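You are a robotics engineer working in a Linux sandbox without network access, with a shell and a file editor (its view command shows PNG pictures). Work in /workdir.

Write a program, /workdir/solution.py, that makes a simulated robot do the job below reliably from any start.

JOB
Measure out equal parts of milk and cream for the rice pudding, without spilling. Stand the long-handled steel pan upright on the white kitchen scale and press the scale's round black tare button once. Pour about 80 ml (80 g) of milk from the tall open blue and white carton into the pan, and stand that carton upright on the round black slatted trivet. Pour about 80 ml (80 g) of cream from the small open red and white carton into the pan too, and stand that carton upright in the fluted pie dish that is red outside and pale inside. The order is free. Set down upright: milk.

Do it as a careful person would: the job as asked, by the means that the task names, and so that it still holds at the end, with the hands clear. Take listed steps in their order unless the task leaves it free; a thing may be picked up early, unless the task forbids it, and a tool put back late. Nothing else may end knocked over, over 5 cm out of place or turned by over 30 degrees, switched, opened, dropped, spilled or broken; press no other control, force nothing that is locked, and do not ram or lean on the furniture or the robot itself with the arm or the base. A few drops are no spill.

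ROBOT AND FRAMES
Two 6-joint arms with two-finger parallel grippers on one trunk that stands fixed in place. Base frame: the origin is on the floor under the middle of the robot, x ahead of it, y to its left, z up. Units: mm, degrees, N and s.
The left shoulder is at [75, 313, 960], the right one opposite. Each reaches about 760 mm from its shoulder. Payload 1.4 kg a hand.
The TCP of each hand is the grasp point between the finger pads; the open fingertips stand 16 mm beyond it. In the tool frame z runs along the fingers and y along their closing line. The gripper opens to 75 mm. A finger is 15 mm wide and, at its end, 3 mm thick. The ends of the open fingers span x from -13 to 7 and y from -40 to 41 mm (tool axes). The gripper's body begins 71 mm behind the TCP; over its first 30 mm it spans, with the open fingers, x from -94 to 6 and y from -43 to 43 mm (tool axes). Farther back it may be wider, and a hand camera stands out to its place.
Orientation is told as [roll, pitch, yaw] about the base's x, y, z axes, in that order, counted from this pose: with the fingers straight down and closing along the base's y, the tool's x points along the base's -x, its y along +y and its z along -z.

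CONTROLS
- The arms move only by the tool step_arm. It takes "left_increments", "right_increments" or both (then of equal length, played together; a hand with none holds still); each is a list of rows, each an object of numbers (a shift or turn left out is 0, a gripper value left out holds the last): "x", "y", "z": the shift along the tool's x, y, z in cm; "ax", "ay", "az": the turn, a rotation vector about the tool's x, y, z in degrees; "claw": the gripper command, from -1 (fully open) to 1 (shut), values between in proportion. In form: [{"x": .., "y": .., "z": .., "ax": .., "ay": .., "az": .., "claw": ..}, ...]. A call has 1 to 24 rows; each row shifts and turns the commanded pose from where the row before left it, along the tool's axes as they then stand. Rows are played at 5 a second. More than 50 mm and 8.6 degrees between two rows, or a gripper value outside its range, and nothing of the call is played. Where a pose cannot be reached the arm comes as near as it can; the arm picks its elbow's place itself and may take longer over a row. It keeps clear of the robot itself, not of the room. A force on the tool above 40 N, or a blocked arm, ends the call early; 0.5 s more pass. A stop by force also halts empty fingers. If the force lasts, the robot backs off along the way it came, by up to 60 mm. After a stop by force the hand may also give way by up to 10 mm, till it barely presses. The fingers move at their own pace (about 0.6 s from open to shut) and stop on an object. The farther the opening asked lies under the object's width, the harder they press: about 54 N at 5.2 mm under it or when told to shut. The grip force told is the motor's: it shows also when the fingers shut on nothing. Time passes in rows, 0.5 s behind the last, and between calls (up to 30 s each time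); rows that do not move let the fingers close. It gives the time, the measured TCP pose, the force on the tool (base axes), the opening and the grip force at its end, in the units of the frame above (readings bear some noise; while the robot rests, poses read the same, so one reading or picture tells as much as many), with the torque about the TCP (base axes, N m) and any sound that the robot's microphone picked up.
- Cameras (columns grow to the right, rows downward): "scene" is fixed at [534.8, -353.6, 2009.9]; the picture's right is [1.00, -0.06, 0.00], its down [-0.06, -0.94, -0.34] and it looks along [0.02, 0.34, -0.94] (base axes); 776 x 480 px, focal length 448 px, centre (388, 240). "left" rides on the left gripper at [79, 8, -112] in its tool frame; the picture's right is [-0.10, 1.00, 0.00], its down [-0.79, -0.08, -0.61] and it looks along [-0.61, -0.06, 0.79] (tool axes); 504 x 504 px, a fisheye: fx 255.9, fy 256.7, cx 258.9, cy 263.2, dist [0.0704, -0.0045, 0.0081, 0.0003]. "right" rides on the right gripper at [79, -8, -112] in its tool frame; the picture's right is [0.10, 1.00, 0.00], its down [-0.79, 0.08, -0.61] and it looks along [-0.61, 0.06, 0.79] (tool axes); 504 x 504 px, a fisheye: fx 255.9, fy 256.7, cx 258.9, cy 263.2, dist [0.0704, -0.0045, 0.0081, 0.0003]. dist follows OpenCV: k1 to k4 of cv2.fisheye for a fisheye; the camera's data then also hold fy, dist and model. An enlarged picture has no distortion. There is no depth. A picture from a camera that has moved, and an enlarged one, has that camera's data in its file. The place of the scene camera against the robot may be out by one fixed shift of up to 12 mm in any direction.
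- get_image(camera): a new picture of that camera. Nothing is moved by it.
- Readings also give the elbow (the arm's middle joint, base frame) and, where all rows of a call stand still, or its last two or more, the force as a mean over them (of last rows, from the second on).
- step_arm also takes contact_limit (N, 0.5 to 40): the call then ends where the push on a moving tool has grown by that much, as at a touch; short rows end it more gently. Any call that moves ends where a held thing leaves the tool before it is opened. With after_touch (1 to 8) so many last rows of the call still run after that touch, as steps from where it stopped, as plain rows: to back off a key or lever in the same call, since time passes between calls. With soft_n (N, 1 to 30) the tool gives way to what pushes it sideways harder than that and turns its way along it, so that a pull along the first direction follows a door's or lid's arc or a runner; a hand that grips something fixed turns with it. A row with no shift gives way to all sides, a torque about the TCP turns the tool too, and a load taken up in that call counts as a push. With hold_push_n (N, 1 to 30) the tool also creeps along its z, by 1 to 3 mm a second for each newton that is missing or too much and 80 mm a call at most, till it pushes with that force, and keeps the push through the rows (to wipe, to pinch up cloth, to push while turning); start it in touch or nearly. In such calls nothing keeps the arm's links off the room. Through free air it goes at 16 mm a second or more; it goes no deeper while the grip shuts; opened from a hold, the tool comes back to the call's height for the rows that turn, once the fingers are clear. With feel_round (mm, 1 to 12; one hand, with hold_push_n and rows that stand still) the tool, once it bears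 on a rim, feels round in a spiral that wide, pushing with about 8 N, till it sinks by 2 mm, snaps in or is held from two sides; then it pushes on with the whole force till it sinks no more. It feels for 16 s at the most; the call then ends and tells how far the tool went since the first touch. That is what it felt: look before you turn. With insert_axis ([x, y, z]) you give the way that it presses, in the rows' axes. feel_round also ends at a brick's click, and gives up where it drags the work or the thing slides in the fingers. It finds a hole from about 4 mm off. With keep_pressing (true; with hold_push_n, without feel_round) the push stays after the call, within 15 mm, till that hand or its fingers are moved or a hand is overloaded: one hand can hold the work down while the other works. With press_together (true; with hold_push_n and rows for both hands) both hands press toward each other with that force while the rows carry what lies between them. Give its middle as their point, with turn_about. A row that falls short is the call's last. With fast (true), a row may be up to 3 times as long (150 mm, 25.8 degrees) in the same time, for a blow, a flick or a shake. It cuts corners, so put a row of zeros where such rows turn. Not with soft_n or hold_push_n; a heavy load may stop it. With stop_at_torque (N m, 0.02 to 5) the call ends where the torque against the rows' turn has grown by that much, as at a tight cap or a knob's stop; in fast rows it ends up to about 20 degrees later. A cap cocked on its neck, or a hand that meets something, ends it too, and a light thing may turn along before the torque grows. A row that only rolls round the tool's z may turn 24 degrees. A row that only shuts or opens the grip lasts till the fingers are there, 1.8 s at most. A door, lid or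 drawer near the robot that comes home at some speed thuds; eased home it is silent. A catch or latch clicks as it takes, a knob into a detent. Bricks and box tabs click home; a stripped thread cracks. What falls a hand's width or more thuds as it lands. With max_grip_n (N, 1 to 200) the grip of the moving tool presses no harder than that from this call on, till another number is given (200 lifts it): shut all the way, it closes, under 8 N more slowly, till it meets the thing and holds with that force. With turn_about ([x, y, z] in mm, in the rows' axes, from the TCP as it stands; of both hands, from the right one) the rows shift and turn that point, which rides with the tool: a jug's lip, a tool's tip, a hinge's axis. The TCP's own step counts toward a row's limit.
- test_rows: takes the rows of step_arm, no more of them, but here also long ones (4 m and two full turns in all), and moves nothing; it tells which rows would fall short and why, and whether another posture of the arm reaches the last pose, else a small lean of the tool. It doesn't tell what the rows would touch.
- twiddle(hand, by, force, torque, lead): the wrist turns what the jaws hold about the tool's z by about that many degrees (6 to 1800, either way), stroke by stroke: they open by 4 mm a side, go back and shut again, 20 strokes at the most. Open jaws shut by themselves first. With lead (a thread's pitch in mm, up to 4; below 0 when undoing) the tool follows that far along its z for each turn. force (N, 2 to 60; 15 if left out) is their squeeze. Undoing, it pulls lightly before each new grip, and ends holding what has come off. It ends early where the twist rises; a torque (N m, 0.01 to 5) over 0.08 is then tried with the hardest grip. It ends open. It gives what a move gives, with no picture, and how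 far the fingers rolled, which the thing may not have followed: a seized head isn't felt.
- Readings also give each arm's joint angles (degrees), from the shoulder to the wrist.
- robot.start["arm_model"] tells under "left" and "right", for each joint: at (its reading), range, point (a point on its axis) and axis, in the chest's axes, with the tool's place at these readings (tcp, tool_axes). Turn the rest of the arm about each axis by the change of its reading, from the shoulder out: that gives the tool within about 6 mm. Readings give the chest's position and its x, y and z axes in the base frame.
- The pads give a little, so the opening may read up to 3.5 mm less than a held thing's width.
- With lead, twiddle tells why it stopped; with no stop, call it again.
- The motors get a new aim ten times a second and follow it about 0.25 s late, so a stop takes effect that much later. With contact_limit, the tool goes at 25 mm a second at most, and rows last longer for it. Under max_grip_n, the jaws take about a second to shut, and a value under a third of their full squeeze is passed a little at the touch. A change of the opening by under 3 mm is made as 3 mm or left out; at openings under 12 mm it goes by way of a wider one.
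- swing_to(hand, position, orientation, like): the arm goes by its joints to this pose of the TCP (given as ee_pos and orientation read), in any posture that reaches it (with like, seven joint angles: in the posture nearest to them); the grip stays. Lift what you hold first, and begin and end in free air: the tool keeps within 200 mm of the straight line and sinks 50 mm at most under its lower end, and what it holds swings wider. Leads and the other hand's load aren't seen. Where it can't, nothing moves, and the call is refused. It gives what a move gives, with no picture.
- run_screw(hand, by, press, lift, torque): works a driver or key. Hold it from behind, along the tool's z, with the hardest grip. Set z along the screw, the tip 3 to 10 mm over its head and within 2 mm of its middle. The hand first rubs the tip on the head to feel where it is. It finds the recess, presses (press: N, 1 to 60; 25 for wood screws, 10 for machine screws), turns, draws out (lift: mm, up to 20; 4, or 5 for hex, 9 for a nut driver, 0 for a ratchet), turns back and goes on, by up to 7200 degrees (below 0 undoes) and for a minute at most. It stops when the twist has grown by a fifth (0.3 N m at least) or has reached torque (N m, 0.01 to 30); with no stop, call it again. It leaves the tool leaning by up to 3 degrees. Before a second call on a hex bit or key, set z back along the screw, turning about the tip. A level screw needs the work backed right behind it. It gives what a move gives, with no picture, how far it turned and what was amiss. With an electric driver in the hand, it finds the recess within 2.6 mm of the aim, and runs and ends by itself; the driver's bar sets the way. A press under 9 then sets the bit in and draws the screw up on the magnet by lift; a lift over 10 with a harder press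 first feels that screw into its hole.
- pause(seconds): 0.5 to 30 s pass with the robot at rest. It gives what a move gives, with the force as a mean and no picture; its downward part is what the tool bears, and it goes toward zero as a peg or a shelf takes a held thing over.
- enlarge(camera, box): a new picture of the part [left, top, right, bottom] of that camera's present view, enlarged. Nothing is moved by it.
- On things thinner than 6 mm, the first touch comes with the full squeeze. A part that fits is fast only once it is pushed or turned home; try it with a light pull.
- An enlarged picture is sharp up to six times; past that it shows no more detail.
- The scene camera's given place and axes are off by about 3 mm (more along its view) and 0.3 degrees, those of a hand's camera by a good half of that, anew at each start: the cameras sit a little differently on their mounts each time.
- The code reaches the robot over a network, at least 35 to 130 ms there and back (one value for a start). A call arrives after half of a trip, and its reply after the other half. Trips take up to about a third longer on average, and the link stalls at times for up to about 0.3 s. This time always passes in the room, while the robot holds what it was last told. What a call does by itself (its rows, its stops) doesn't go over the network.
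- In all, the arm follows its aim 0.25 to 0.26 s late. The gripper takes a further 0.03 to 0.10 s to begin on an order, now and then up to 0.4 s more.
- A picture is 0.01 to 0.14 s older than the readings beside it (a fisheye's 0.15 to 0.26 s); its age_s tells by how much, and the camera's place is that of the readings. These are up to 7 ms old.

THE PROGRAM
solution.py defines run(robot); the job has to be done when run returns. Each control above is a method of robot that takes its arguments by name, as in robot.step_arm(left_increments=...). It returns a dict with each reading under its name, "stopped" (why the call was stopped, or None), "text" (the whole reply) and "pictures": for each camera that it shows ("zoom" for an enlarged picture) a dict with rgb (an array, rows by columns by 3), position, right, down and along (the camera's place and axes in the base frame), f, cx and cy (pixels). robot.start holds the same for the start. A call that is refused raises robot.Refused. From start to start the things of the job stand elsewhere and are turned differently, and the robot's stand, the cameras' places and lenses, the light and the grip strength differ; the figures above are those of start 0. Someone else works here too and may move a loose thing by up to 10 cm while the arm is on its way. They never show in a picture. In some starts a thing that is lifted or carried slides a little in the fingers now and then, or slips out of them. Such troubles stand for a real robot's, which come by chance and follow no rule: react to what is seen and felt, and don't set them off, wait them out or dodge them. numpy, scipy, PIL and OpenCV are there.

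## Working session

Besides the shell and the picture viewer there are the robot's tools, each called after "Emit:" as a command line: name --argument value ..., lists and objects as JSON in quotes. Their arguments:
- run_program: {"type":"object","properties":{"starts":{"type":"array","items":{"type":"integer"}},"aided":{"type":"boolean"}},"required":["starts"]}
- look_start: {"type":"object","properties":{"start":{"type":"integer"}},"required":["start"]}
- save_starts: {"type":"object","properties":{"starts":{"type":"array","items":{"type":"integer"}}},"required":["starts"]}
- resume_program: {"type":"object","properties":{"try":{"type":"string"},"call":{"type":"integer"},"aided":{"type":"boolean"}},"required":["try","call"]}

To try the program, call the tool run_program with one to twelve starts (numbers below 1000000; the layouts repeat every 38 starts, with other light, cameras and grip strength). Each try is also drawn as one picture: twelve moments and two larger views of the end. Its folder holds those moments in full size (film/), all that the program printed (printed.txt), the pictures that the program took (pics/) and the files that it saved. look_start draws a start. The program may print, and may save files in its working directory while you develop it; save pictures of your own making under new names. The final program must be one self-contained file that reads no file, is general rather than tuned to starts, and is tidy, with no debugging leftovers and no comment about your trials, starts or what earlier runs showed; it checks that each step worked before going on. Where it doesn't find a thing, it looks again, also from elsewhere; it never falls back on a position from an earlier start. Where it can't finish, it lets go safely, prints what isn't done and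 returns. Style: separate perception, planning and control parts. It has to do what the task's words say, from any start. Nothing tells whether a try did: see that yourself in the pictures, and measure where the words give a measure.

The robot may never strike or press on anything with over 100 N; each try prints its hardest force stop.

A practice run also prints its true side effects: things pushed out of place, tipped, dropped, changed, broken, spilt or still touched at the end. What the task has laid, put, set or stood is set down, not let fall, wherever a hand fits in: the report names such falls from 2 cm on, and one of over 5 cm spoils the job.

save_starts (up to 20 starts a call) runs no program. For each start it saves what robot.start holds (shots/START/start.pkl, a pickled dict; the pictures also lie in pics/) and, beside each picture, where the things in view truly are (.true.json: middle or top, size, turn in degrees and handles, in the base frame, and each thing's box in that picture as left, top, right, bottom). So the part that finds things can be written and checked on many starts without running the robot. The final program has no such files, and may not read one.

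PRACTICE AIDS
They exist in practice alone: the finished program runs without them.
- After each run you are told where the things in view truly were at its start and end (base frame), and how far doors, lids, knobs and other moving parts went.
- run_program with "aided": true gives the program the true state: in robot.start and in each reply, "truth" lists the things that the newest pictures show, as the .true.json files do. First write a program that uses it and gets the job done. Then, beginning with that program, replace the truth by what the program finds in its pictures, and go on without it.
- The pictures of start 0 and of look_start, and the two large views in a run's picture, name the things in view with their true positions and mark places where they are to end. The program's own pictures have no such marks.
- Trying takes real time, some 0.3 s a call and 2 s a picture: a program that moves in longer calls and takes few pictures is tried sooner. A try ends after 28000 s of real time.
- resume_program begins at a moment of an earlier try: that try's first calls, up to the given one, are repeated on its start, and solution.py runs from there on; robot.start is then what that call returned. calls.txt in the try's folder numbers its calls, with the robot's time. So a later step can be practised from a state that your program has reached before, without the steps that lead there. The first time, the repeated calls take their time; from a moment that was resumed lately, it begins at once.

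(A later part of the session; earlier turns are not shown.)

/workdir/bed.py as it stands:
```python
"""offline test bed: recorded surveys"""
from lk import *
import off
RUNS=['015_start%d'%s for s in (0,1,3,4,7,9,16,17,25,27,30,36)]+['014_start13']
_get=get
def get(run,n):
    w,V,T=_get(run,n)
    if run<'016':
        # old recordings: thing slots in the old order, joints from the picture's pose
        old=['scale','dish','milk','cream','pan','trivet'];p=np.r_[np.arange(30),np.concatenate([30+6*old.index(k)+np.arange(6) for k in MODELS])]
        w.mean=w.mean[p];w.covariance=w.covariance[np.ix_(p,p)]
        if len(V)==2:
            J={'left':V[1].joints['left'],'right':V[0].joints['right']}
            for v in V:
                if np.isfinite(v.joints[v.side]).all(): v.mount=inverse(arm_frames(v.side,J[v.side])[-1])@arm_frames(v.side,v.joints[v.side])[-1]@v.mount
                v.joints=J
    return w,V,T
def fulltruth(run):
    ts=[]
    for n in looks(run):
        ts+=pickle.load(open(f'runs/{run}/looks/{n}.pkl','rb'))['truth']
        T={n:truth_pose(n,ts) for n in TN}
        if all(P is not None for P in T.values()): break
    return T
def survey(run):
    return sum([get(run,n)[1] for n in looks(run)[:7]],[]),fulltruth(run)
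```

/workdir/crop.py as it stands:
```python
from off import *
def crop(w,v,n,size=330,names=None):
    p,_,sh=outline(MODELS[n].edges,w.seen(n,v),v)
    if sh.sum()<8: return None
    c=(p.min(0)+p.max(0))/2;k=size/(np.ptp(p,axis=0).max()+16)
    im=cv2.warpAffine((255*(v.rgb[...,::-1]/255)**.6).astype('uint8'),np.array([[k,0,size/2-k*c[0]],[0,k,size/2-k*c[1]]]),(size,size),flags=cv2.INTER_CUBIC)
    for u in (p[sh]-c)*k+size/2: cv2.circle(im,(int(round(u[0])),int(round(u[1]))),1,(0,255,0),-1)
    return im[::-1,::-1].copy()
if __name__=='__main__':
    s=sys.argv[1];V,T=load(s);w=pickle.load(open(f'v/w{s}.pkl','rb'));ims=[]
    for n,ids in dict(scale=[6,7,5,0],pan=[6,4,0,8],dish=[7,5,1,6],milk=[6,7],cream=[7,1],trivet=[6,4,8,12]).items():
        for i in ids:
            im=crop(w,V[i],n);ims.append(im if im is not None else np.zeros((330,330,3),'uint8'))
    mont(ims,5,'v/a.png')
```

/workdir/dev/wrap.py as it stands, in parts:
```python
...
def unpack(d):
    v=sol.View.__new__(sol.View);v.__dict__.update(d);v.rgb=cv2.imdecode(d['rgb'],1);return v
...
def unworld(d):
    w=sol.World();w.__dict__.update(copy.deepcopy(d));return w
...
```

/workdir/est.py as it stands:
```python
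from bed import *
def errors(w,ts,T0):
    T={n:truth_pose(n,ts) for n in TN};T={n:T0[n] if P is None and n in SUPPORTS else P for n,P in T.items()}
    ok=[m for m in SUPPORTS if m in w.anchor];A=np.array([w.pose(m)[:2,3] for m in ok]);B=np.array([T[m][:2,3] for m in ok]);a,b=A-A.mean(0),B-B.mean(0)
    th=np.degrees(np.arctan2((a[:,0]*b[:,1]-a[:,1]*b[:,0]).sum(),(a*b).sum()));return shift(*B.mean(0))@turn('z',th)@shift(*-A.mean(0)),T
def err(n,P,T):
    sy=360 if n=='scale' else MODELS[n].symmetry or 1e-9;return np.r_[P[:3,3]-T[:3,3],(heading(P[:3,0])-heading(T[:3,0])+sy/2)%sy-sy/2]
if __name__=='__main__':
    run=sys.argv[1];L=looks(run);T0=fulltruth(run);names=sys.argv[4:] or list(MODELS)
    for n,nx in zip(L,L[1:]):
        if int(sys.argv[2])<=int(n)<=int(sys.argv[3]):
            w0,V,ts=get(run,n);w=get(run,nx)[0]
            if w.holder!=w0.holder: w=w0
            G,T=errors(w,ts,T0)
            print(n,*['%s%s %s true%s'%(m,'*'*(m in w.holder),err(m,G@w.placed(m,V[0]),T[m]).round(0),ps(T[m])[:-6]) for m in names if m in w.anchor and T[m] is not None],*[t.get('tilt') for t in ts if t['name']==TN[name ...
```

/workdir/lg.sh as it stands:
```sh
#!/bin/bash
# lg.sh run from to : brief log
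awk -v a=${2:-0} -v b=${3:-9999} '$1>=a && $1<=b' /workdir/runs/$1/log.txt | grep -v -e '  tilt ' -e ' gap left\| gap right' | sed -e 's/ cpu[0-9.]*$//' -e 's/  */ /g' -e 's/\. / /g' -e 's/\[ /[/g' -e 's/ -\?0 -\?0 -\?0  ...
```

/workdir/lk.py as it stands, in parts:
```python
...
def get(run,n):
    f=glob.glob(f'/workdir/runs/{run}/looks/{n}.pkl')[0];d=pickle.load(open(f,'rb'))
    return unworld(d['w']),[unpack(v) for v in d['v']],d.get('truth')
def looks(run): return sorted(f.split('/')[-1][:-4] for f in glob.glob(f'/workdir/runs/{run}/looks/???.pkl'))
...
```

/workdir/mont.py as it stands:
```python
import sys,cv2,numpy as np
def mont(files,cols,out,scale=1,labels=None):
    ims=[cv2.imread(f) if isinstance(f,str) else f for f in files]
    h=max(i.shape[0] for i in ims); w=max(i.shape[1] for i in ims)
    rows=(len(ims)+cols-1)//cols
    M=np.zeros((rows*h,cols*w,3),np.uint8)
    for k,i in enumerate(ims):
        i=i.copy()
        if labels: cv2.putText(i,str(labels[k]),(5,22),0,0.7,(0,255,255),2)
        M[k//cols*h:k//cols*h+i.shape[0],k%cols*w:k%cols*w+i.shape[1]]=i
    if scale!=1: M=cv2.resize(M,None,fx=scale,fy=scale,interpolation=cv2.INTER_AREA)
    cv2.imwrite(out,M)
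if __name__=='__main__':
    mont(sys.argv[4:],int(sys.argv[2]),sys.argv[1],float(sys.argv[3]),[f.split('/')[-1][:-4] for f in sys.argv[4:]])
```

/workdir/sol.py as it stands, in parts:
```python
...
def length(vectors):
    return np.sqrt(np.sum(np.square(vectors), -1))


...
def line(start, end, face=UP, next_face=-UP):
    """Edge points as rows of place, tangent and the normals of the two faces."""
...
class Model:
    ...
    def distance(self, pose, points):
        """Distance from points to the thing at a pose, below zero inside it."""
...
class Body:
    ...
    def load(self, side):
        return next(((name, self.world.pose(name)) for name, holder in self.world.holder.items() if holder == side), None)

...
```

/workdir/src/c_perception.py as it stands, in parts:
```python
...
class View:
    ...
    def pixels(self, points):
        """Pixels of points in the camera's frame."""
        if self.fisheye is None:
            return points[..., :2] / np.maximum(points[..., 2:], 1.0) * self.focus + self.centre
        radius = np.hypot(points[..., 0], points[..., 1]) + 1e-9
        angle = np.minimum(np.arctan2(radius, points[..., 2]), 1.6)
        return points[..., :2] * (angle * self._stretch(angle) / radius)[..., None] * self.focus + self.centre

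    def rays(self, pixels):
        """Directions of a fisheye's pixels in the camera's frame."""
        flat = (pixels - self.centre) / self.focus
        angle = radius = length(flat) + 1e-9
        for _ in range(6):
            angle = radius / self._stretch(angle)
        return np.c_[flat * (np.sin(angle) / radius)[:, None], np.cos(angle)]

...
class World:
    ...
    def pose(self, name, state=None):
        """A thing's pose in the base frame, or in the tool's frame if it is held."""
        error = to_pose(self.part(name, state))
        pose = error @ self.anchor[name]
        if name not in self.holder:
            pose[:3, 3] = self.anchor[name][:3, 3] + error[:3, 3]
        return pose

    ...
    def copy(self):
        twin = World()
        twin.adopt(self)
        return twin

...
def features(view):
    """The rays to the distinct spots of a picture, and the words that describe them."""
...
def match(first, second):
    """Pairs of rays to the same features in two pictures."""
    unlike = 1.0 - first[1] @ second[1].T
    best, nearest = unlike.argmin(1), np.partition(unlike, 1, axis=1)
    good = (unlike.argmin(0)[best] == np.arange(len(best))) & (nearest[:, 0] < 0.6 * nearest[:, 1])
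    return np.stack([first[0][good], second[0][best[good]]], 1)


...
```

```bash
cd /workdir; grep '!!!\|STOPPED\|NEED' runs/023_start*/log.txt | cut -c1-170; W=230 ./lg.sh 023_start18 135 210
```

```text
runs/023_start18/log.txt:195 255.3 !!! Setback a pose is out of the left arm's reach
runs/023_start18/log.txt:195 255.3 !!! Setback a pose is out of the left arm's reach
runs/023_start18/log.txt:195 255.3 !!! Setback a pose is out of the left arm's reach
runs/023_start18/log.txt:195 255.3 !!! Setback a pose is out of the left arm's reach
runs/023_start19/log.txt:359 405.3 !!! Lost trivet
runs/023_start19/log.txt:370 417.5 !!! Lost trivet
runs/023_start20/log.txt:318 359.7 !!! Lost milk
runs/023_start20/log.txt:384 449.9 !!! Lost trivet
runs/023_start20/log.txt:399 467.8 !!! Lost trivet
runs/023_start20/log.txt:422 499.0 !!! Lost trivet
runs/023_start20/log.txt:437 516.6 !!! Lost trivet
runs/023_start21/log.txt:479 518.5   NEED cream
runs/023_start22/log.txt:469 487.8 !!! Setback the cream does not come to rest on the dish where it should
runs/023_start22/log.txt:496 520.9   NEED cream
runs/023_start22/log.txt:502 526.3 !!! Lost cream
runs/023_start23/log.txt:190 262.0 !!! Setback a pose is out of the left arm's reach
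runs/023_start23/log.txt:190 262.0 !!! Setback a pose is out of the left arm's reach
runs/023_start23/log.txt:190 262.0 !!! Setback a pose is out of the left arm's reach
runs/023_start23/log.txt:190 262.0 !!! Setback a pose is out of the left arm's reach
runs/023_start26/log.txt:187 238.2 !!! Lost milk
runs/023_start31/log.txt:470 502.2   NEED cream
runs/023_start67/log.txt:376 410.1 !!! Lost trivet
runs/023_start67/log.txt:387 421.7 !!! Lost trivet
runs/023_start67/log.txt:521 551.9   NEED cream
135 178.0 look dis 95:103 mil 89:110 cre 18:98 sca 170:103 pan 129:90 tri 90:102 
136 178.0 weigh 0
136 178.0 TAKE milk
136 178.0 grip 8.5 left (-4 0 130|0 6 0)
136 178.0 PARK right
136 178.0 route right (434 -98 999|30 48 -0) (298 -259 1180|8 50 -1)
140 185.4 look dis 93:107 mil 110:114 cre 85:112 sca 136:104 pan 140:100 tri 84:127 
141 188.3 route left (293 261 1186|-5 48 3) (528 102 1041|20 6 0)
145 193.1 look dis 77:106 mil 139:113 cre 54:117 sca 112:107 pan 163:95 tri 97:112 Dtri[1.8 1.9 0]
149 198.9 look dis 54:103 mil 142:102 cre 54:117 sca 87:107 pan 119:100 tri 67:96 
152 203.6 trim left off [0 1.3 -0.3] bias [-0.1 -0.3 -0.3 0.1 0.1 -0.1] F0.0
155 204.7 look dis 54:101 mil 124:101 cre 54:115 sca 88:107 pan 104:98 tri 64:107 Dtri[-1.3 1.7 -0 0 -0 -0.1]
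158 208.3 trim left off [0.7 0.6 1.8] bias [-0.1 -0.1 -0.1 -0.5 -0.1 -0.3] F0.0
161 209.4 look dis 54:103 mil 123:103 cre 54:120 sca 87:105 pan 101:101 tri 61:101 
168 218.1 bear left off [1.6 0.2 6 ] F2.0
172 223.2 trim left off [-0.7 -0.9 0.4] bias [0.1 -0.1 -0.3 -0.3 0.3 0 ] F1.5
175 224.2 look PRI 0:100 dis 54:102 cre 54:122 sca 71:106 pan 99:73/76/77 tri 37:121 held[625 138 943|18 l0.8] F1.5 gap65.3 true tilt 1
175 224.2 POUR milk [264 60 66.] 123.0
175 224.2 route right (298 -259 1181|8 50 -1) (524 -159 1134|59 30 0)
179 229.4 look PRI 0:100 dis 85:91 cre 20:113 sca 90:108 pan 120:90 tri 39:122 held[626 138 943|18 l0.8] F1.5 gap65.3 true tilt 1
183 233.7 look PRI 0:100 dis 35:70/70/0/0/0/0/0 cre 0:0 sca 95:96 pan 145:94 tri 32:111 held[626 137 943|18 l0.8] F1.5 gap65.3 true tilt 1
184 233.7 weigh 0
184 233.7 route left (624 137 1076|17 6 0) (602 126 1086|-36 7 0)
188 240.7 look PRI 0:100 dis 35:81 cre 5:84 sca 77:92 pan 143:122 tri 18:97 Dmil[-6.2 0 -5.8 0 10.4 0 ] held[596 129 945|-36 l10.8] F1.5 gap65.3 true tilt 2
191 248.0 trim left off [0.6 -0.4 0.8] bias [-0.1 -0.1 -0.3 -0.3 -0 -0.4] F1.6
194 249.1 look PRI 0:100 dis 67:64/60/20/49/6 cre 31:110 sca 163:89 pan 232:93 tri 17:99 Dmil[-57.7 0 -8.4 0 75 0 ] Dcre[-1.1 1.7 0 0 -0 0.1] held[563 229 996|65 l100.8] F1.6 gap65.3 true tilt 45
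195 255.3 !!! Setback a pose is out of the left arm's reach
195 255.3 !!! Setback a pose is out of the left arm's reach
195 255.3 !!! Setback a pose is out of the left arm's reach
195 255.3 !!! Setback a pose is out of the left arm's reach
195 255.3 PARK right
195 255.3 route right (524 -159 1134|59 30 -0) (298 -259 1181|8 50 -1)
199 258.9 look PRI 0:100 dis 84:95 cre 49:92 sca 159:104 pan 161:84 tri 24:128 Dmil[0.8 0 0.9 0 -1.5 0 ] held[609 237 970|10 l74.0] F1.6 gap65.3 true tilt 49
203 262.9 look PRI 0:100 dis 54:101 cre 81:107 sca 141:103 pan 140:81 tri 27:122 held[609 237 970|11 l74.2] F1.6 gap65.3 true tilt 49
203 262.9 LET_GO
203 262.9 PARK right
203 262.9 END cpu 52 {}
```

```bash
cd /workdir && W=200 ./lg.sh 023_start23 165 200 | grep look; W=200 ./lg.sh 023_start32 165 300 | grep -v 'tilt .* rate\|weigh'; cat lk.py | head -30; cat f6.py
```

```text
174 234.3 look PRI 0:0 dis 51:96 mil 66:110/109 cre 51:105 sca 71:104 pan 117:98 tri 29:106 Dmil[2.6 2.8 -2.9 1.3 0.5 3.1] held[622 124 943|12 l1.1] F2.6 gap66.3 true tilt 1
178 240.9 look PRI 0:100 dis 23:51/51/43/43/43/43/43 cre 0:0 sca 77:106 pan 159:109 tri 20:89 held[622 124 943|12 l1.2] F2.6 gap66.3 true tilt 1
183 247.8 look PRI 0:100 dis 23:59/64/20/26/26/26/26 cre 10:102 sca 77:104 pan 142:128 tri 18:92 held[604 125 958|-33 l1.4] F2.6 gap66.3 true tilt 1
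189 256.5 look PRI 0:100 dis 29:62/63/71 cre 25:125 sca 161:93 pan 232:96 tri 14:89 Dmil[-77.8 4.6 14 6 109.9 -2.4] Dcre[-2.3 0.5 0 0 0 -1.9] held[543 222 1017|103 l126.8] F2.2 gap66.3 true tilt 48
194 266.8 look PRI 0:100 dis 51:98 cre 65:110 sca 161:89 pan 182:77/77/79 tri 28:102 Dcre[2.4 -0.3 0 0 -0 0.3] held[605 256 991|55 l100.6] F2.2 gap66.3 true tilt 55
165 224.9 bear left off [1.3 -0.6 3.2] F2.0
169 230.1 trim left off [-0.2 -0.5 1.8] bias [0 -0.2 0.4 -0 -0.2 -0.3] F2.5
172 231.2 look PRI 0:100 dis 46:99 cre 52:114 sca 90:104 pan 119:107 tri 23:113 Dl[-0.5 -0.4 -1.6] held[608 171 946|68 l0.5] F2.5 gap65.5 true tilt 0
172 231.2 POUR milk [288 165 52.] 130.0
172 231.2 route right (282 -268 1171|7 54 -5) (444 -178 1205|35 40 0)
176 236.3 look PRI 0:100 dis 58:85 cre 6:113 sca 114:107 pan 155:105 tri 23:95 held[608 171 946|68 l0.4] F2.5 gap65.5 true tilt 0
177 236.3 route left (605 173 1059|-22 7 -0) (523 107 1068|3 6 0)
181 241.9 look PRI 0:100 dis 58:84 cre 6:113 sca 96:109 pan 159:111 tri 29:114 held[527 107 957|93 l0.7] F2.5 gap65.5 true tilt 1
184 249.3 trim left off [-0 0.4 -1 ] bias [0.3 0.1 0.8 0.1 0.3 -0.1] F2.8
187 250.4 look PRI 0:100 dis 85:89 cre 16:132 sca 129:110 pan 195:104 tri 10:83 Dpan[-2 0.8 -0.1 0 0 0.4] held[504 176 979|87 l48.3] F2.8 gap65.5 true tilt 47
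291 316.8 trim left off [-0.2 -1.6 -0.4] bias [0.3 0.1 0.5 0.3 -0.1 -0.1] F1.7
294 317.8 look PRI 0:100 dis 58:88 cre 6:113 sca 97:110 pan 161:114 tri 32:104 Dmil[0 5.8 -9.8 17.5 -0 0 ] held[518 105 942|93 l17.6] F1.7 gap65.5 true tilt 1
294 317.8 PARK right
294 317.8 route right (443 -179 1205|35 40 -0) (281 -268 1171|7 54 -5)
298 322.5 look PRI 0:100 dis 45:97 cre 52:116 sca 69:98 pan 116:108 tri 37:89 held[518 105 943|93 l17.2] F1.7 gap65.5 true tilt 1
298 322.5 LET_GO
298 322.5 PARK right
298 322.5 END cpu 54 {'milk': 83}
"""look at recorded looks"""
import sys;sys.path.insert(0,'/workdir/dev')
from wrap import *
from off import draw
from crop import crop
from mont import mont
import glob
def get(run,n):
    f=glob.glob(f'/workdir/runs/{run}/looks/{n}.pkl')[0];d=pickle.load(open(f,'rb'))
    return unworld(d['w']),[unpack(v) for v in d['v']],d.get('truth')
def looks(run): return sorted(f.split('/')[-1][:-4] for f in glob.glob(f'/workdir/runs/{run}/looks/???.pkl'))
if __name__=='__main__':
    run=sys.argv[1];ims=[]
    for a in sys.argv[2:]:
        n,*rest=a.split(':');w,V,T=get(run,n)
        for v in V:
            if rest and rest[0] and v.side[0] not in rest[0]: continue
            if len(rest)>1:
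                im=crop(w,v,rest[1],400)
                if im is None: continue
            else: im=draw(w,v,list(w.anchor))[::-1,::-1].copy()
            cv2.putText(im,n+v.side[0],(5,20),0,.6,(0,255,255),2);ims.append(im)
    mont(ims,min(len(ims),3),'v/a.png')
from lk import *
for R,a in (('019_start16','175'),('019_start0','205'),('019_start0','227'),('019_start16','183'),('019_start40','0')):
    L=looks(R)
    if a=='0': continue
    b=[x for x in L if x>a][0]
    w0,V0,_=get(R,a);w,V,_=get(R,b);(name,h),=w.holder.items();k=SIDES.index(h)
    p=w.pose(name);w1=w.copy()
    print(R,a,b,follow_print(w1,name,V0[k],V[k]),to_vector(inverse(p)@w1.pose(name)))
    w1=w.copy();t=time.time();S.fits=[]
    print('   track',track(w1,name,V),to_vector(inverse(p)@w1.pose(name)),time.time()-t)
```

```bash
cd /workdir && python lk.py 023_start18 175:l 183:l 188:l 194:l
```

```text
(no output)
```

View /workdir/v/a.png

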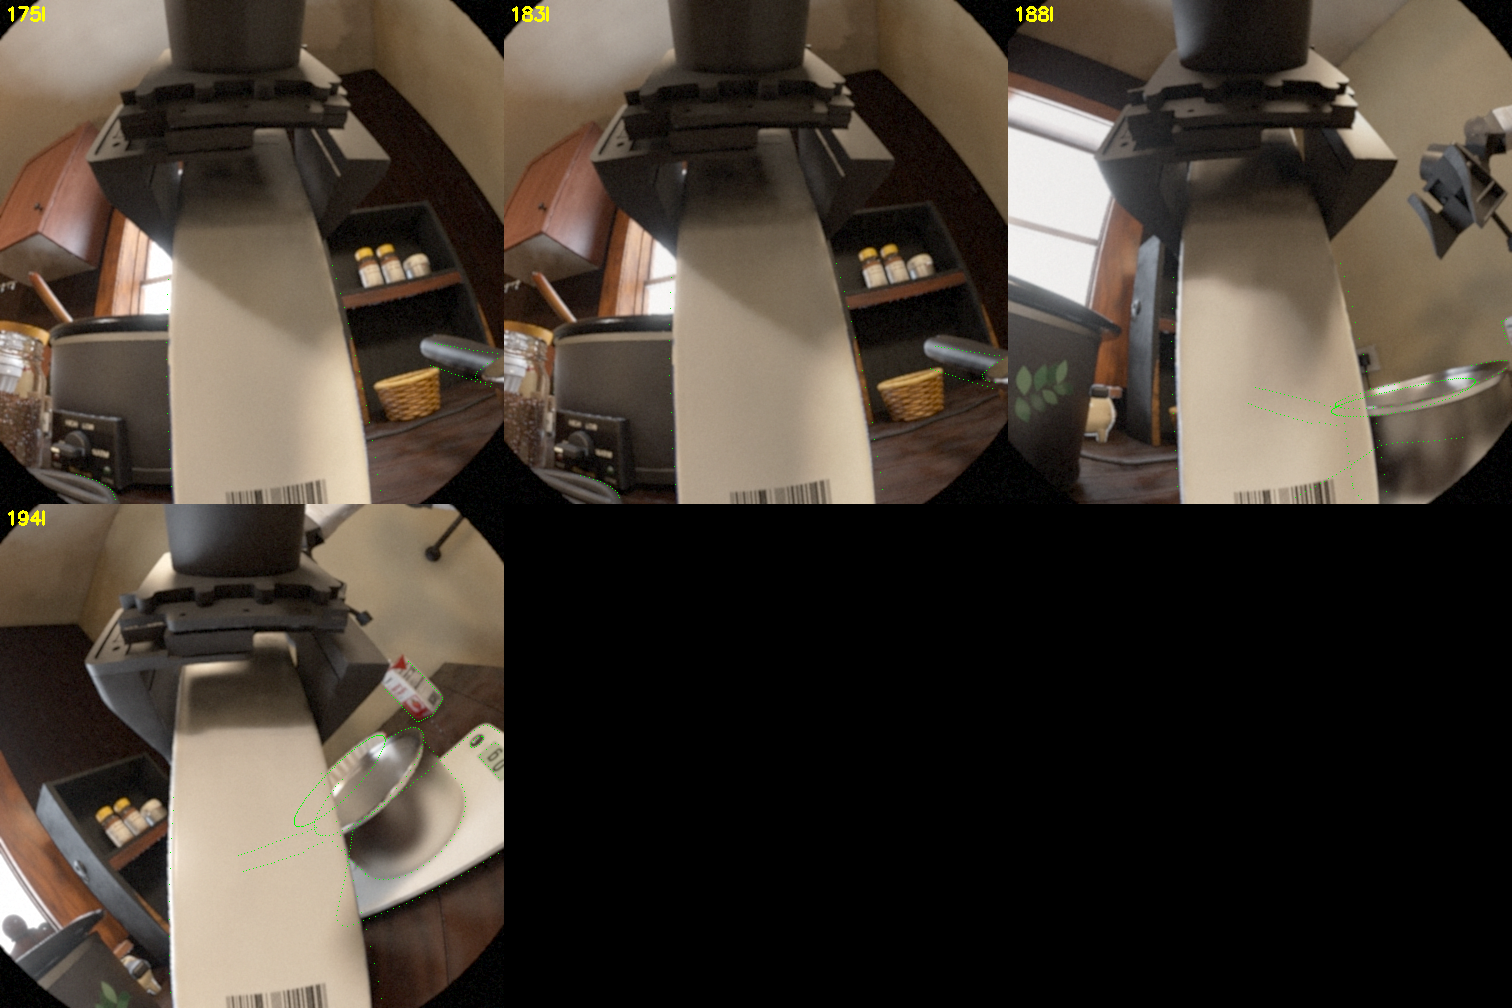

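```bash
cd /workdir && cat > f7.py <<'E'
from lk import *
ims=[]
for R,a,b in (('023_start18','183','188'),('023_start18','188','194'),('023_start23','183','189'),('023_start32','187','294'),('019_start16','168','175'),('023_start26','180','184')):
    L=looks(R);b=[x for x in L if x>=b][0];a=L[L.index(b)-1]
    w0,V0,_=get(R,a);w,V,_=get(R,b)
    if not w.holder: print(R,b,'no holder');continue
    (name,h),=w.holder.items();k=SIDES.index(h)
    model,held,lens=MODELS[name],w.pose(name),V[k].mount
    m=match(features(V0[k]),features(V[k]));rays=m@lens[:3,:3].T
    points=np.tile(lens[:3,3],(len(rays),1))
    for _ in range(20): points=points+model.distance(held,points).clip(max=50.)[:,None]*rays[:,0]
    pr=model.distance(held,points)<.5
    px=V[k].pixels(m)[pr];im=V[k].rgb.copy()
    for p,q in px: cv2.line(im,tuple(p.astype(int).tolist()),tuple(q.astype(int).tolist()),(255,0,0),1);cv2.circle(im,tuple(q.astype(int).tolist()),2,(0,255,0),1)
    ims.append(im[::-1,::-1].copy());print(R,a,b,pr.sum(),np.sort(length(px[:,0]-px[:,1])))
mont(ims,3,'v/a.png')
E
python f7.py; W=200 ./lg.sh 023_start26 170 200 | grep 'look\|!!!'
```

```text
023_start18 183 188 17 [  0.1   0.1   0.1   0.1   0.1   0.1   0.2   0.2   0.3   0.3   0.3   0.3   0.4   0.9   3.6 191.4 197.7]
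023_start18 188 194 23 [  0.1   0.2   0.2   0.2   0.2   0.2   0.2   0.3   0.3   0.4   0.4   0.4   0.4   0.5   0.6   0.7   0.8   0.8   1.2   1.2 133.2 285.3 324.4]
023_start23 183 189 11 [  0.2   0.2   0.2   0.3   0.4   0.4   0.4   0.7  49.  235.8 244.7]
023_start32 187 294 52 [  0.    0.    0.    0.    0.1   0.1   0.1   0.1   0.1   0.1   0.1   0.1   0.1   0.1   0.1   0.1   0.1   0.1   0.1   0.1   0.1   0.1   0.1   0.1   0.1   0.1   0.1   0.1   0.1   0.1   0.1   0.1   0.1   0.1   0.2   0.2
   0.2   0.2   0.2   0.2   0.2   0.2   0.2   0.5   0.6   0.7   0.9   9.2  25.3  25.3  29.6 128.2]
019_start16 169 175 23 [ 15.3  19.9  22.8  24.   25.3  25.8  31.4  32.4  35.8  36.7  40.2  40.3  40.4  48.2  50.6  51.   57.9  58.1  58.8  59.2  60.8  62.9 158.2]
023_start26 190 no holder
182 228.2 look PRI 0:0 dis 51:110 mil 69:103/112 cre 58:111 sca 60:100 pan 110:88 tri 27:126 Dmil[-2.1 3.8 -60.5 1.6 0.4 2.1] held[628 198 892|71 l0.5] F0.3 gap66.2 true tilt 1
187 238.2 !!! Lost milk
190 239.2 look dis 51:104 mil 120:122 cre 58:105 sca 76:101 pan 124:107 tri 30:117 Dmil[-0 3.6 0.1 -0 0 -1.1] Dpan[-0.4 0.9 -0.2 -0 0 2.4]
195 248.2 look dis 104:107 mil 148:109 cre 58:103 sca 135:105 pan 161:99 tri 108:115 Dpan[0.4 0.6 -0.1 -0 -0 1.7] Dtri[-1.9 -2.3 -0 -0 0 0.2]
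199 252.8 look dis 91:100 mil 139:117 cre 58:106 sca 149:105 pan 141:100 tri 90:117 
```

View /workdir/v/a.png

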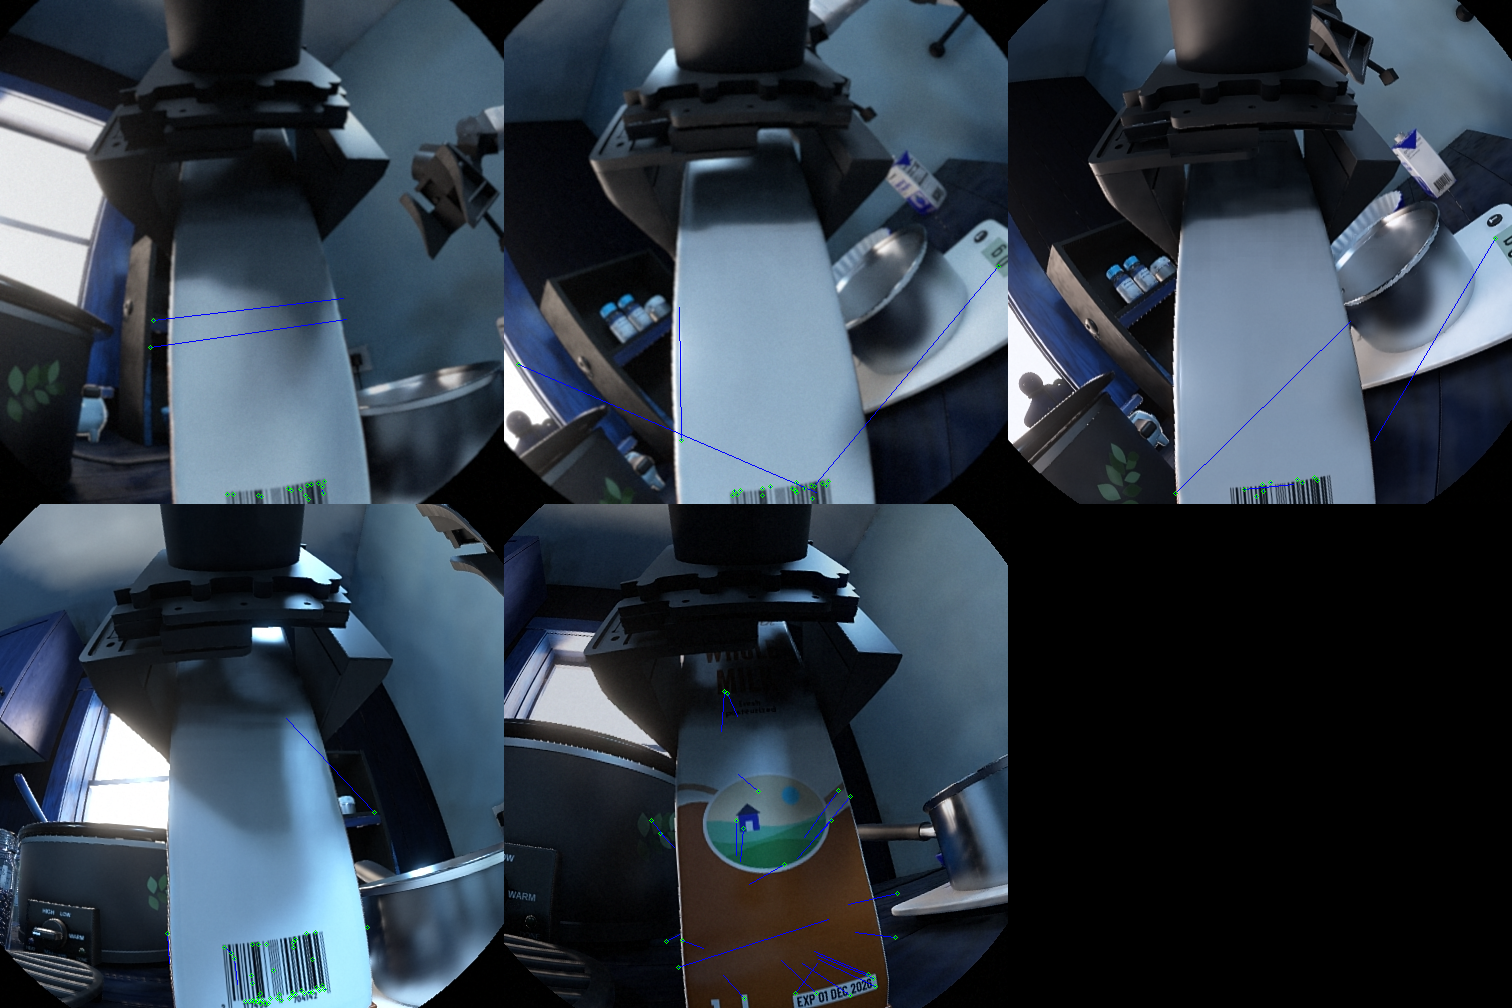

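```bash
cd /workdir && cat > f8.py <<'E'
"""collect held-carton look pairs -> /tmp/pairs.pkl"""
from lk import *
from multiprocessing import Pool
cv2.setNumThreads(1)
def one(R):
    out=[];L=looks(R)[7:];prev=None
    for b in L:
        d=pickle.load(open(f'runs/{R}/looks/{b}.pkl','rb'));H=d['w']['holder'];names=[n for n in H if n in CARTONS]
        if not names: prev=None;continue
        name=names[0];k=SIDES.index(H[name]);v=unpack(d['v'][k]);f=features(v);w=unworld(d['w'])
        if prev is not None:
            m=match(prev[1],f);model,held,lens=MODELS[name],w.pose(name),v.mount;rays=m@lens[:3,:3].T
            points=np.tile(lens[:3,3],(len(rays),1))
            for _ in range(20): points=points+model.distance(held,points).clip(max=50.)[:,None]*rays[:,0]
            pr=model.distance(held,points)<.5;px=v.pixels(m)[pr];dd=length(px[:,0]-px[:,1])
            out.append((R,prev[0],b,name,pr.sum(),(dd<1.5).sum(),np.median(dd) if len(dd) else -1))
        prev=b,f
    return out
if __name__=='__main__':
    R=sorted(x.split('/')[1] for x in glob.glob('runs/0[12][593]_start*/looks') if x[5:8] in('015','019','023'))
    A=sum(Pool(2).map(one,R,1),[]);pickle.dump(A,open('/tmp/pairs.pkl','wb'));print(len(A))
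    for a in A:
        if a[5]<max(5,.5*a[4]): print(*a[:-1],'%.1f'%a[-1])
E
time python f8.py
```

```text
578
015_start25 196 299 milk 41 0 8.4
015_start25 365 371 cream 117 0 14.9
015_start3 183 290 milk 50 0 15.3
015_start3 298 304 milk 80 0 16.8
015_start3 355 360 cream 34 0 6.0
019_start0 205 210 milk 3 0 17.8
019_start0 210 216 milk 2 0 98.5
019_start0 216 222 milk 12 3 2.5
019_start0 222 227 milk 1 0 35.4
019_start0 227 233 milk 0 0 -1.0
019_start0 233 336 milk 1 0 226.3
019_start0 336 340 milk 3 0 47.5
019_start0 340 346 milk 12 0 12.9
019_start0 428 499 cream 65 0 8.2
019_start16 175 183 milk 18 0 125.4
019_start16 191 197 milk 68 0 12.1
019_start16 203 306 milk 78 0 10.9
019_start16 369 378 milk 112 1 8.7
019_start16 384 393 milk 102 1 8.7
019_start16 399 408 milk 120 0 11.8
019_start40 185 290 milk 38 0 13.4
019_start40 351 356 cream 61 0 15.1
019_start40 360 366 cream 75 4 8.6
019_start44 453 457 cream 38 0 15.6
019_start48 378 447 cream 67 0 11.1
019_start50 379 384 cream 72 0 12.8
019_start50 394 464 cream 74 0 6.7
019_start53 447 451 cream 85 0 15.4
023_start20 471 538 cream 16 0 7.1
023_start22 186 293 milk 32 0 13.5
023_start22 346 354 cream 106 0 52.1
023_start26 174 182 milk 10 0 47.8
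023_start26 432 501 cream 110 0 7.8
023_start31 185 191 milk 26 0 21.1
real	0m53.881s
user	1m40.461s
sys	0m1.297s
```

```bash
cd /workdir && W=210 ./lg.sh 023_start22 336 532 | grep -v 'tilt .* rate\|weigh'; python est.py 023_start22 336 532 cream | cut -c1-100
```

```text
337 362.8 trim right off [0.5 -0.5 -0.3] bias [0 -0.1 -0 0 0.1 0.1] F0.0
340 363.8 look dis 89:112 mil 58:100 cre 68:91 sca 65:100 pan 62:89 tri 41:119 
347 372.5 bear right off [1.3 -1.1 2.8] F1.8
351 377.6 trim right off [-0.2 -0.2 -3.1] bias [0 -0 0.2 0 0.1 0.1] F1.7
354 378.7 look PRI 0:0 dis 79:104 mil 58:104 cre 43:104/82 sca 65:101 pan 62:95 tri 41:117 Dcre[-1.2 -3.4 -5.2 -0.1 1.2 0.6] held[512 -383 934|35 l1.8] F1.7 gap53.2 true tilt 2
354 378.7 POUR cream [108 30.1 66 ] 116.0
354 378.7 route left (282 259 1182|-10 50 -2) (447 132 1204|-35 40 -0)
358 384.5 look PRI 0:100 dis 93:103 mil 22:115 sca 94:111 pan 100:110 tri 17:49 Dl[2.1 0.3 -2 ] held[512 -383 933|35 l1.8] F1.7 gap53.2 true tilt 2
359 384.5 route right (511 -377 1022|-56 22 -0) (494 -332 1036|-30 22 -0) (518 -261 1060|18 22 1) (595 -194 1056|41 22 1) (612 -164 1048|48 22 1)
363 390.4 look PRI 0:100 dis 112:107 mil 20:119 sca 94:111 pan 100:110 tri 17:35 held[497 -337 948|61 l1.5] F1.7 gap53.2 true tilt 2
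367 396.0 look PRI 0:100 dis 100:95 mil 46:105 sca 131:108 pan 178:80 tri 17:49 Dmil[-0.3 -2.8 0 0 -0 -0.6] held[524 -260 972|108 l0.4] F1.7 gap53.2 true tilt 1
371 400.3 look PRI 0:100 dis 96:93 mil 67:103 sca 122:106 pan 189:96 tri 15:39 Dmil[1.4 2.8 0.1 0 -0 -1 ] held[600 -191 970|131 l0.1] F1.7 gap53.2 true tilt 1
375 403.6 look PRI 0:100 dis 92:89 mil 65:104 sca 119:100 pan 188:107 tri 15:46 held[616 -159 964|138 l0.1] F1.7 gap53.2 true tilt 1
378 410.8 trim right off [-0.3 -0.4 -0.3] bias [0 -0.1 0.2 0.2 0.3 -0.1] F1.7
381 411.8 look PRI 0:100 dis 75:75/79/79 mil 19:118 sca 141:102 pan 182:107 tri 32:56/77/74/10 Dr[-0.4 1.5 -0.5] held[615 -155 1014|149 l47.9] F1.7 gap53.2 true tilt 48
447 457.8 trim right off [-0 -0.8 1 ] bias [0 -0.1 0.2 0.1 0.1 -0.1] F1.4
450 458.9 look PRI 0:100 dis 91:87 mil 64:96 sca 120:100 pan 165:115 tri 15:46 held[619 -158 965|138 l0.4] F1.4 gap52.9 true tilt 1
450 458.9 LEAVE cream dish [666 -238 908|56 l0.3]
450 458.9 route right (614 -162 1049|48 22 1) (644 -213 1058|-18 22 1) (660 -234 1055|-34 22 1)
454 467.9 look PRI 0:100 dis 108:83 mil 17:124 sca 95:108 pan 106:119 tri 15:39 held[652 -216 978|72 l0.6] F1.4 gap52.9 true tilt 0
458 471.6 look PRI 0:100 dis 101:93 mil 17:124 sca 95:108 pan 100:115 tri 15:32 held[668 -236 976|56 l1.1] F1.4 gap52.9 true tilt 1
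461 476.4 trim right off [0.4 1.2 3.9] bias [0 -0.2 0.7 -0.1 -0.2 -0.1] F1.5
464 477.4 look PRI 0:100 dis 138:74/71/71 mil 17:124 sca 95:107 pan 100:110 tri 15:39 held[667 -236 931|56 l0.1] F1.5 gap52.9 true tilt 0
467 483.1 bear right off [4.3 1.2 16.5] F-0.3
468 484.6 bear right off [3.7 0.6 17.6] F1.8
469 487.8 !!! Setback the cream does not come to rest on the dish where it should
469 487.8 LEAVE cream dish [675 -250 908|69 l0.3]
469 487.8 route right (659 -234 1068|-34 22 1) (669 -247 1068|-21 22 1)
473 490.9 look PRI 0:100 dis 93:99 mil 17:124 sca 95:109 pan 100:115 tri 14:65 held[676 -247 973|69 l0.6] F1.8 gap52.9 true tilt 1
476 495.6 trim right off [-0.1 1.5 0.3] bias [0 -0.2 0.1 0.2 -0.2 -0.1] F0.9
479 496.6 look PRI 0:100 dis 102:97 mil 17:124 sca 95:108 pan 100:119 tri 14:49 held[675 -251 930|69 l0.4] F0.9 gap52.9 true tilt 0
482 501.9 bear right off [1.2 0.6 5 ] F-0.3
488 508.9 look dis 141:88 mil 16:124 cre 56:76/93/70/50/45 sca 103:107 pan 107:110 tri 15:39 Dcre[-1.8 -2.7 -0.1 -0 0 -9 ] Dr[0.1 -2 0.3]
488 508.9 PARK right
488 508.9 route right (601 -224 1035|-21 21 1) (285 -262 1170|11 53 2)
492 514.8 look dis 122:87 mil 16:132 cre 57:60/70/65/48 sca 141:108 pan 199:112 tri 15:39 Dr[0.1 1.8 1.3]
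496 520.9 look dis 96:100 mil 66:94 cre 48:56/66/61/43 sca 163:102 pan 165:107 tri 40:77/74/73/33 Dmil[-1.1 0.9 -0.1 0 -0 -2.5] Dtri[-0.2 2.9 0.1 -0 0 0.2]
496 520.9 NEED cream
502 526.3 look dis 308:75/78/78 mil 66:99 cre 135:63/79/77/39/44/35 sca 193:103 pan 226:106 tri 40:91 
502 526.3 !!! Lost cream
502 526.3 FIND cream
505 531.7 look dis 98:98 mil 66:96 cre 48:52/72/63/67/58 sca 163:104 pan 165:113 tri 40:93 
505 531.7 route right (286 -262 1171|10 53 1) (591 -213 1057|-24 42 -0)
509 537.1 look dis 120:94 mil 16:132 cre 56:63/74/55/41/75 sca 172:108 pan 204:111 tri 15:46 
513 542.9 look dis 147:79/77/77 mil 16:124 cre 60:69/78/74/56 sca 116:109 pan 134:98 tri 15:46 
513 542.9 route right (591 -213 1056|-24 42 -0) (578 -274 1027|12 55 0)
517 548.9 look dis 129:77/74/74 mil 16:132 cre 65:73/81/70/69 sca 133:98 pan 167:116 tri 15:38 Dcre[2.9 1 -0.1 0 0 0.3]
517 548.9 found cre 179:21/25/25/73/70
517 548.9 PARK left
517 548.9 route left (449 132 1202|-35 40 -0) (285 259 1182|-10 50 -3)
521 557.5 look dis 114:75/72/68 mil 58:107 cre 61:79/75/65/77/81 sca 104:92 pan 130:118 tri 41:114 Dmil[0.4 2 0 0 0 2.2] Dtri[0.9 -2.7 0]
521 557.5 PARK right
521 557.5 route right (577 -274 1027|12 55 -0) (285 -261 1171|11 53 2)
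525 563.4 look dis 99:93 mil 94:95 cre 52:68/79/80/79 sca 156:98 pan 141:109 tri 61:118 Dmil[-1.5 -1.9 -0.1 0 -0 0.9]
529 568.5 look dis 82:104 mil 107:97 cre 44:67/65/66/67/38 sca 134:95 pan 126:106 tri 66:128 
532 571.4 look dis 82:105 mil 107:100 cre 44:69/69/69 sca 134:98 pan 127:102 tri 66:123 
532 571.4 END cpu 109 {'milk': 83, 'cream': 80}
340 cream [ 3. -2. -0.  2.] true[526 -378 900|-147 0
346 cream* [ 2. -2. -0.  1.] true[527 -378 900|-146 0
354 cream* [ 2. -4. 19. -0.] true[526 -379 915|-144 2
358 cream* [ 4. -4. 18. -0.] true[525 -380 915|-144 2
363 cream* [ 5. -2. 18.  0.] true[509 -336 930|-119 2
367 cream* [ 6. -2. 17.  1.] true[534 -259 955|-72 1
371 cream* [ 3.  1. 17.  0.] true[612 -193 953|-49 1
375 cream* [ 3.  0. 18.  1.] true[628 -160 946|-43 1
381 cream* [ 13. -34.  40.   1.] true[615 -121 974|-31 48
450 cream* [ 3. -1. 18.  1.] true[630 -158 947|-42 1
454 cream* [ 4. -1. 17.  0.] true[662 -216 961|-108 0
458 cream* [ 4. -2. 18.  1.] true[678 -235 958|-124 1
464 cream* [ 5. -3.  4.  1.] true[677 -234 914|-124 0
473 cream* [ 6. -2.  4.  1.] true[686 -245 969|-111 1
479 cream* [ 5. -4.  3.  1.] true[686 -247 925|-111 0
488 cream [ 6. -4.  1. -9.] true[689 -249 907|-110 0
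492 cream [ 6. -3.  1. -9.] true[689 -249 907|-110 0
496 cream [ 6. -3.  1. -9.] true[689 -249 907|-110 0
500 cream [ 5. -3.  1. -9.] true[689 -249 907|-110 0
505 cream [ 6. -3.  1. -9.] true[689 -249 907|-110 0
509 cream [ 5. -4.  1. -9.] true[689 -249 907|-110 0
513 cream [  4.  -5.   1. -10.] true[689 -249 907|-110 0
517 cream [ 4. -2.  1. -2.] true[689 -249 907|-110 0
521 cream [ 4. -1.  1. -2.] true[689 -249 907|-110 0
525 cream [ 3.  0.  1. -2.] true[689 -249 907|-110 0
529 cream [ 2.  1.  1. -1.] true[689 -249 907|-110 0
```

```bash
cd /workdir && sed -i "s/^for R,a,b in .*/for R,a,b in [x.split(':') for x in sys.argv[1:]]:/; s/ims.append(im\[::-1,::-1\].copy())/ims.append(im[::-1,::-1].copy())/; s/np.sort(length(px\[:,0\]-px\[:,1\]))/np.percentile(length(px[:,0]-px[:,1]),[10,50,90])/" f7.py && sed -i 's/im=V\[k\].rgb.copy()/im=V[k].rgb[...,::-1].copy();ims.append(V0[k].rgb[::-1,::-1,::-1].copy())/; s/mont(ims,3/mont(ims,4/' f7.py && python f7.py 023_start22:346:354 023_start26:174:182 019_start16:175:183 019_start0:216:222
```

```text
023_start22 346 354 106 [46.5 52.1 53.5]
023_start26 174 182 10 [28.2 47.8 99.8]
019_start16 175 183 18 [ 86.4 125.4 129.6]
019_start0 216 222 12 [0.3 2.5 3.7]
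```

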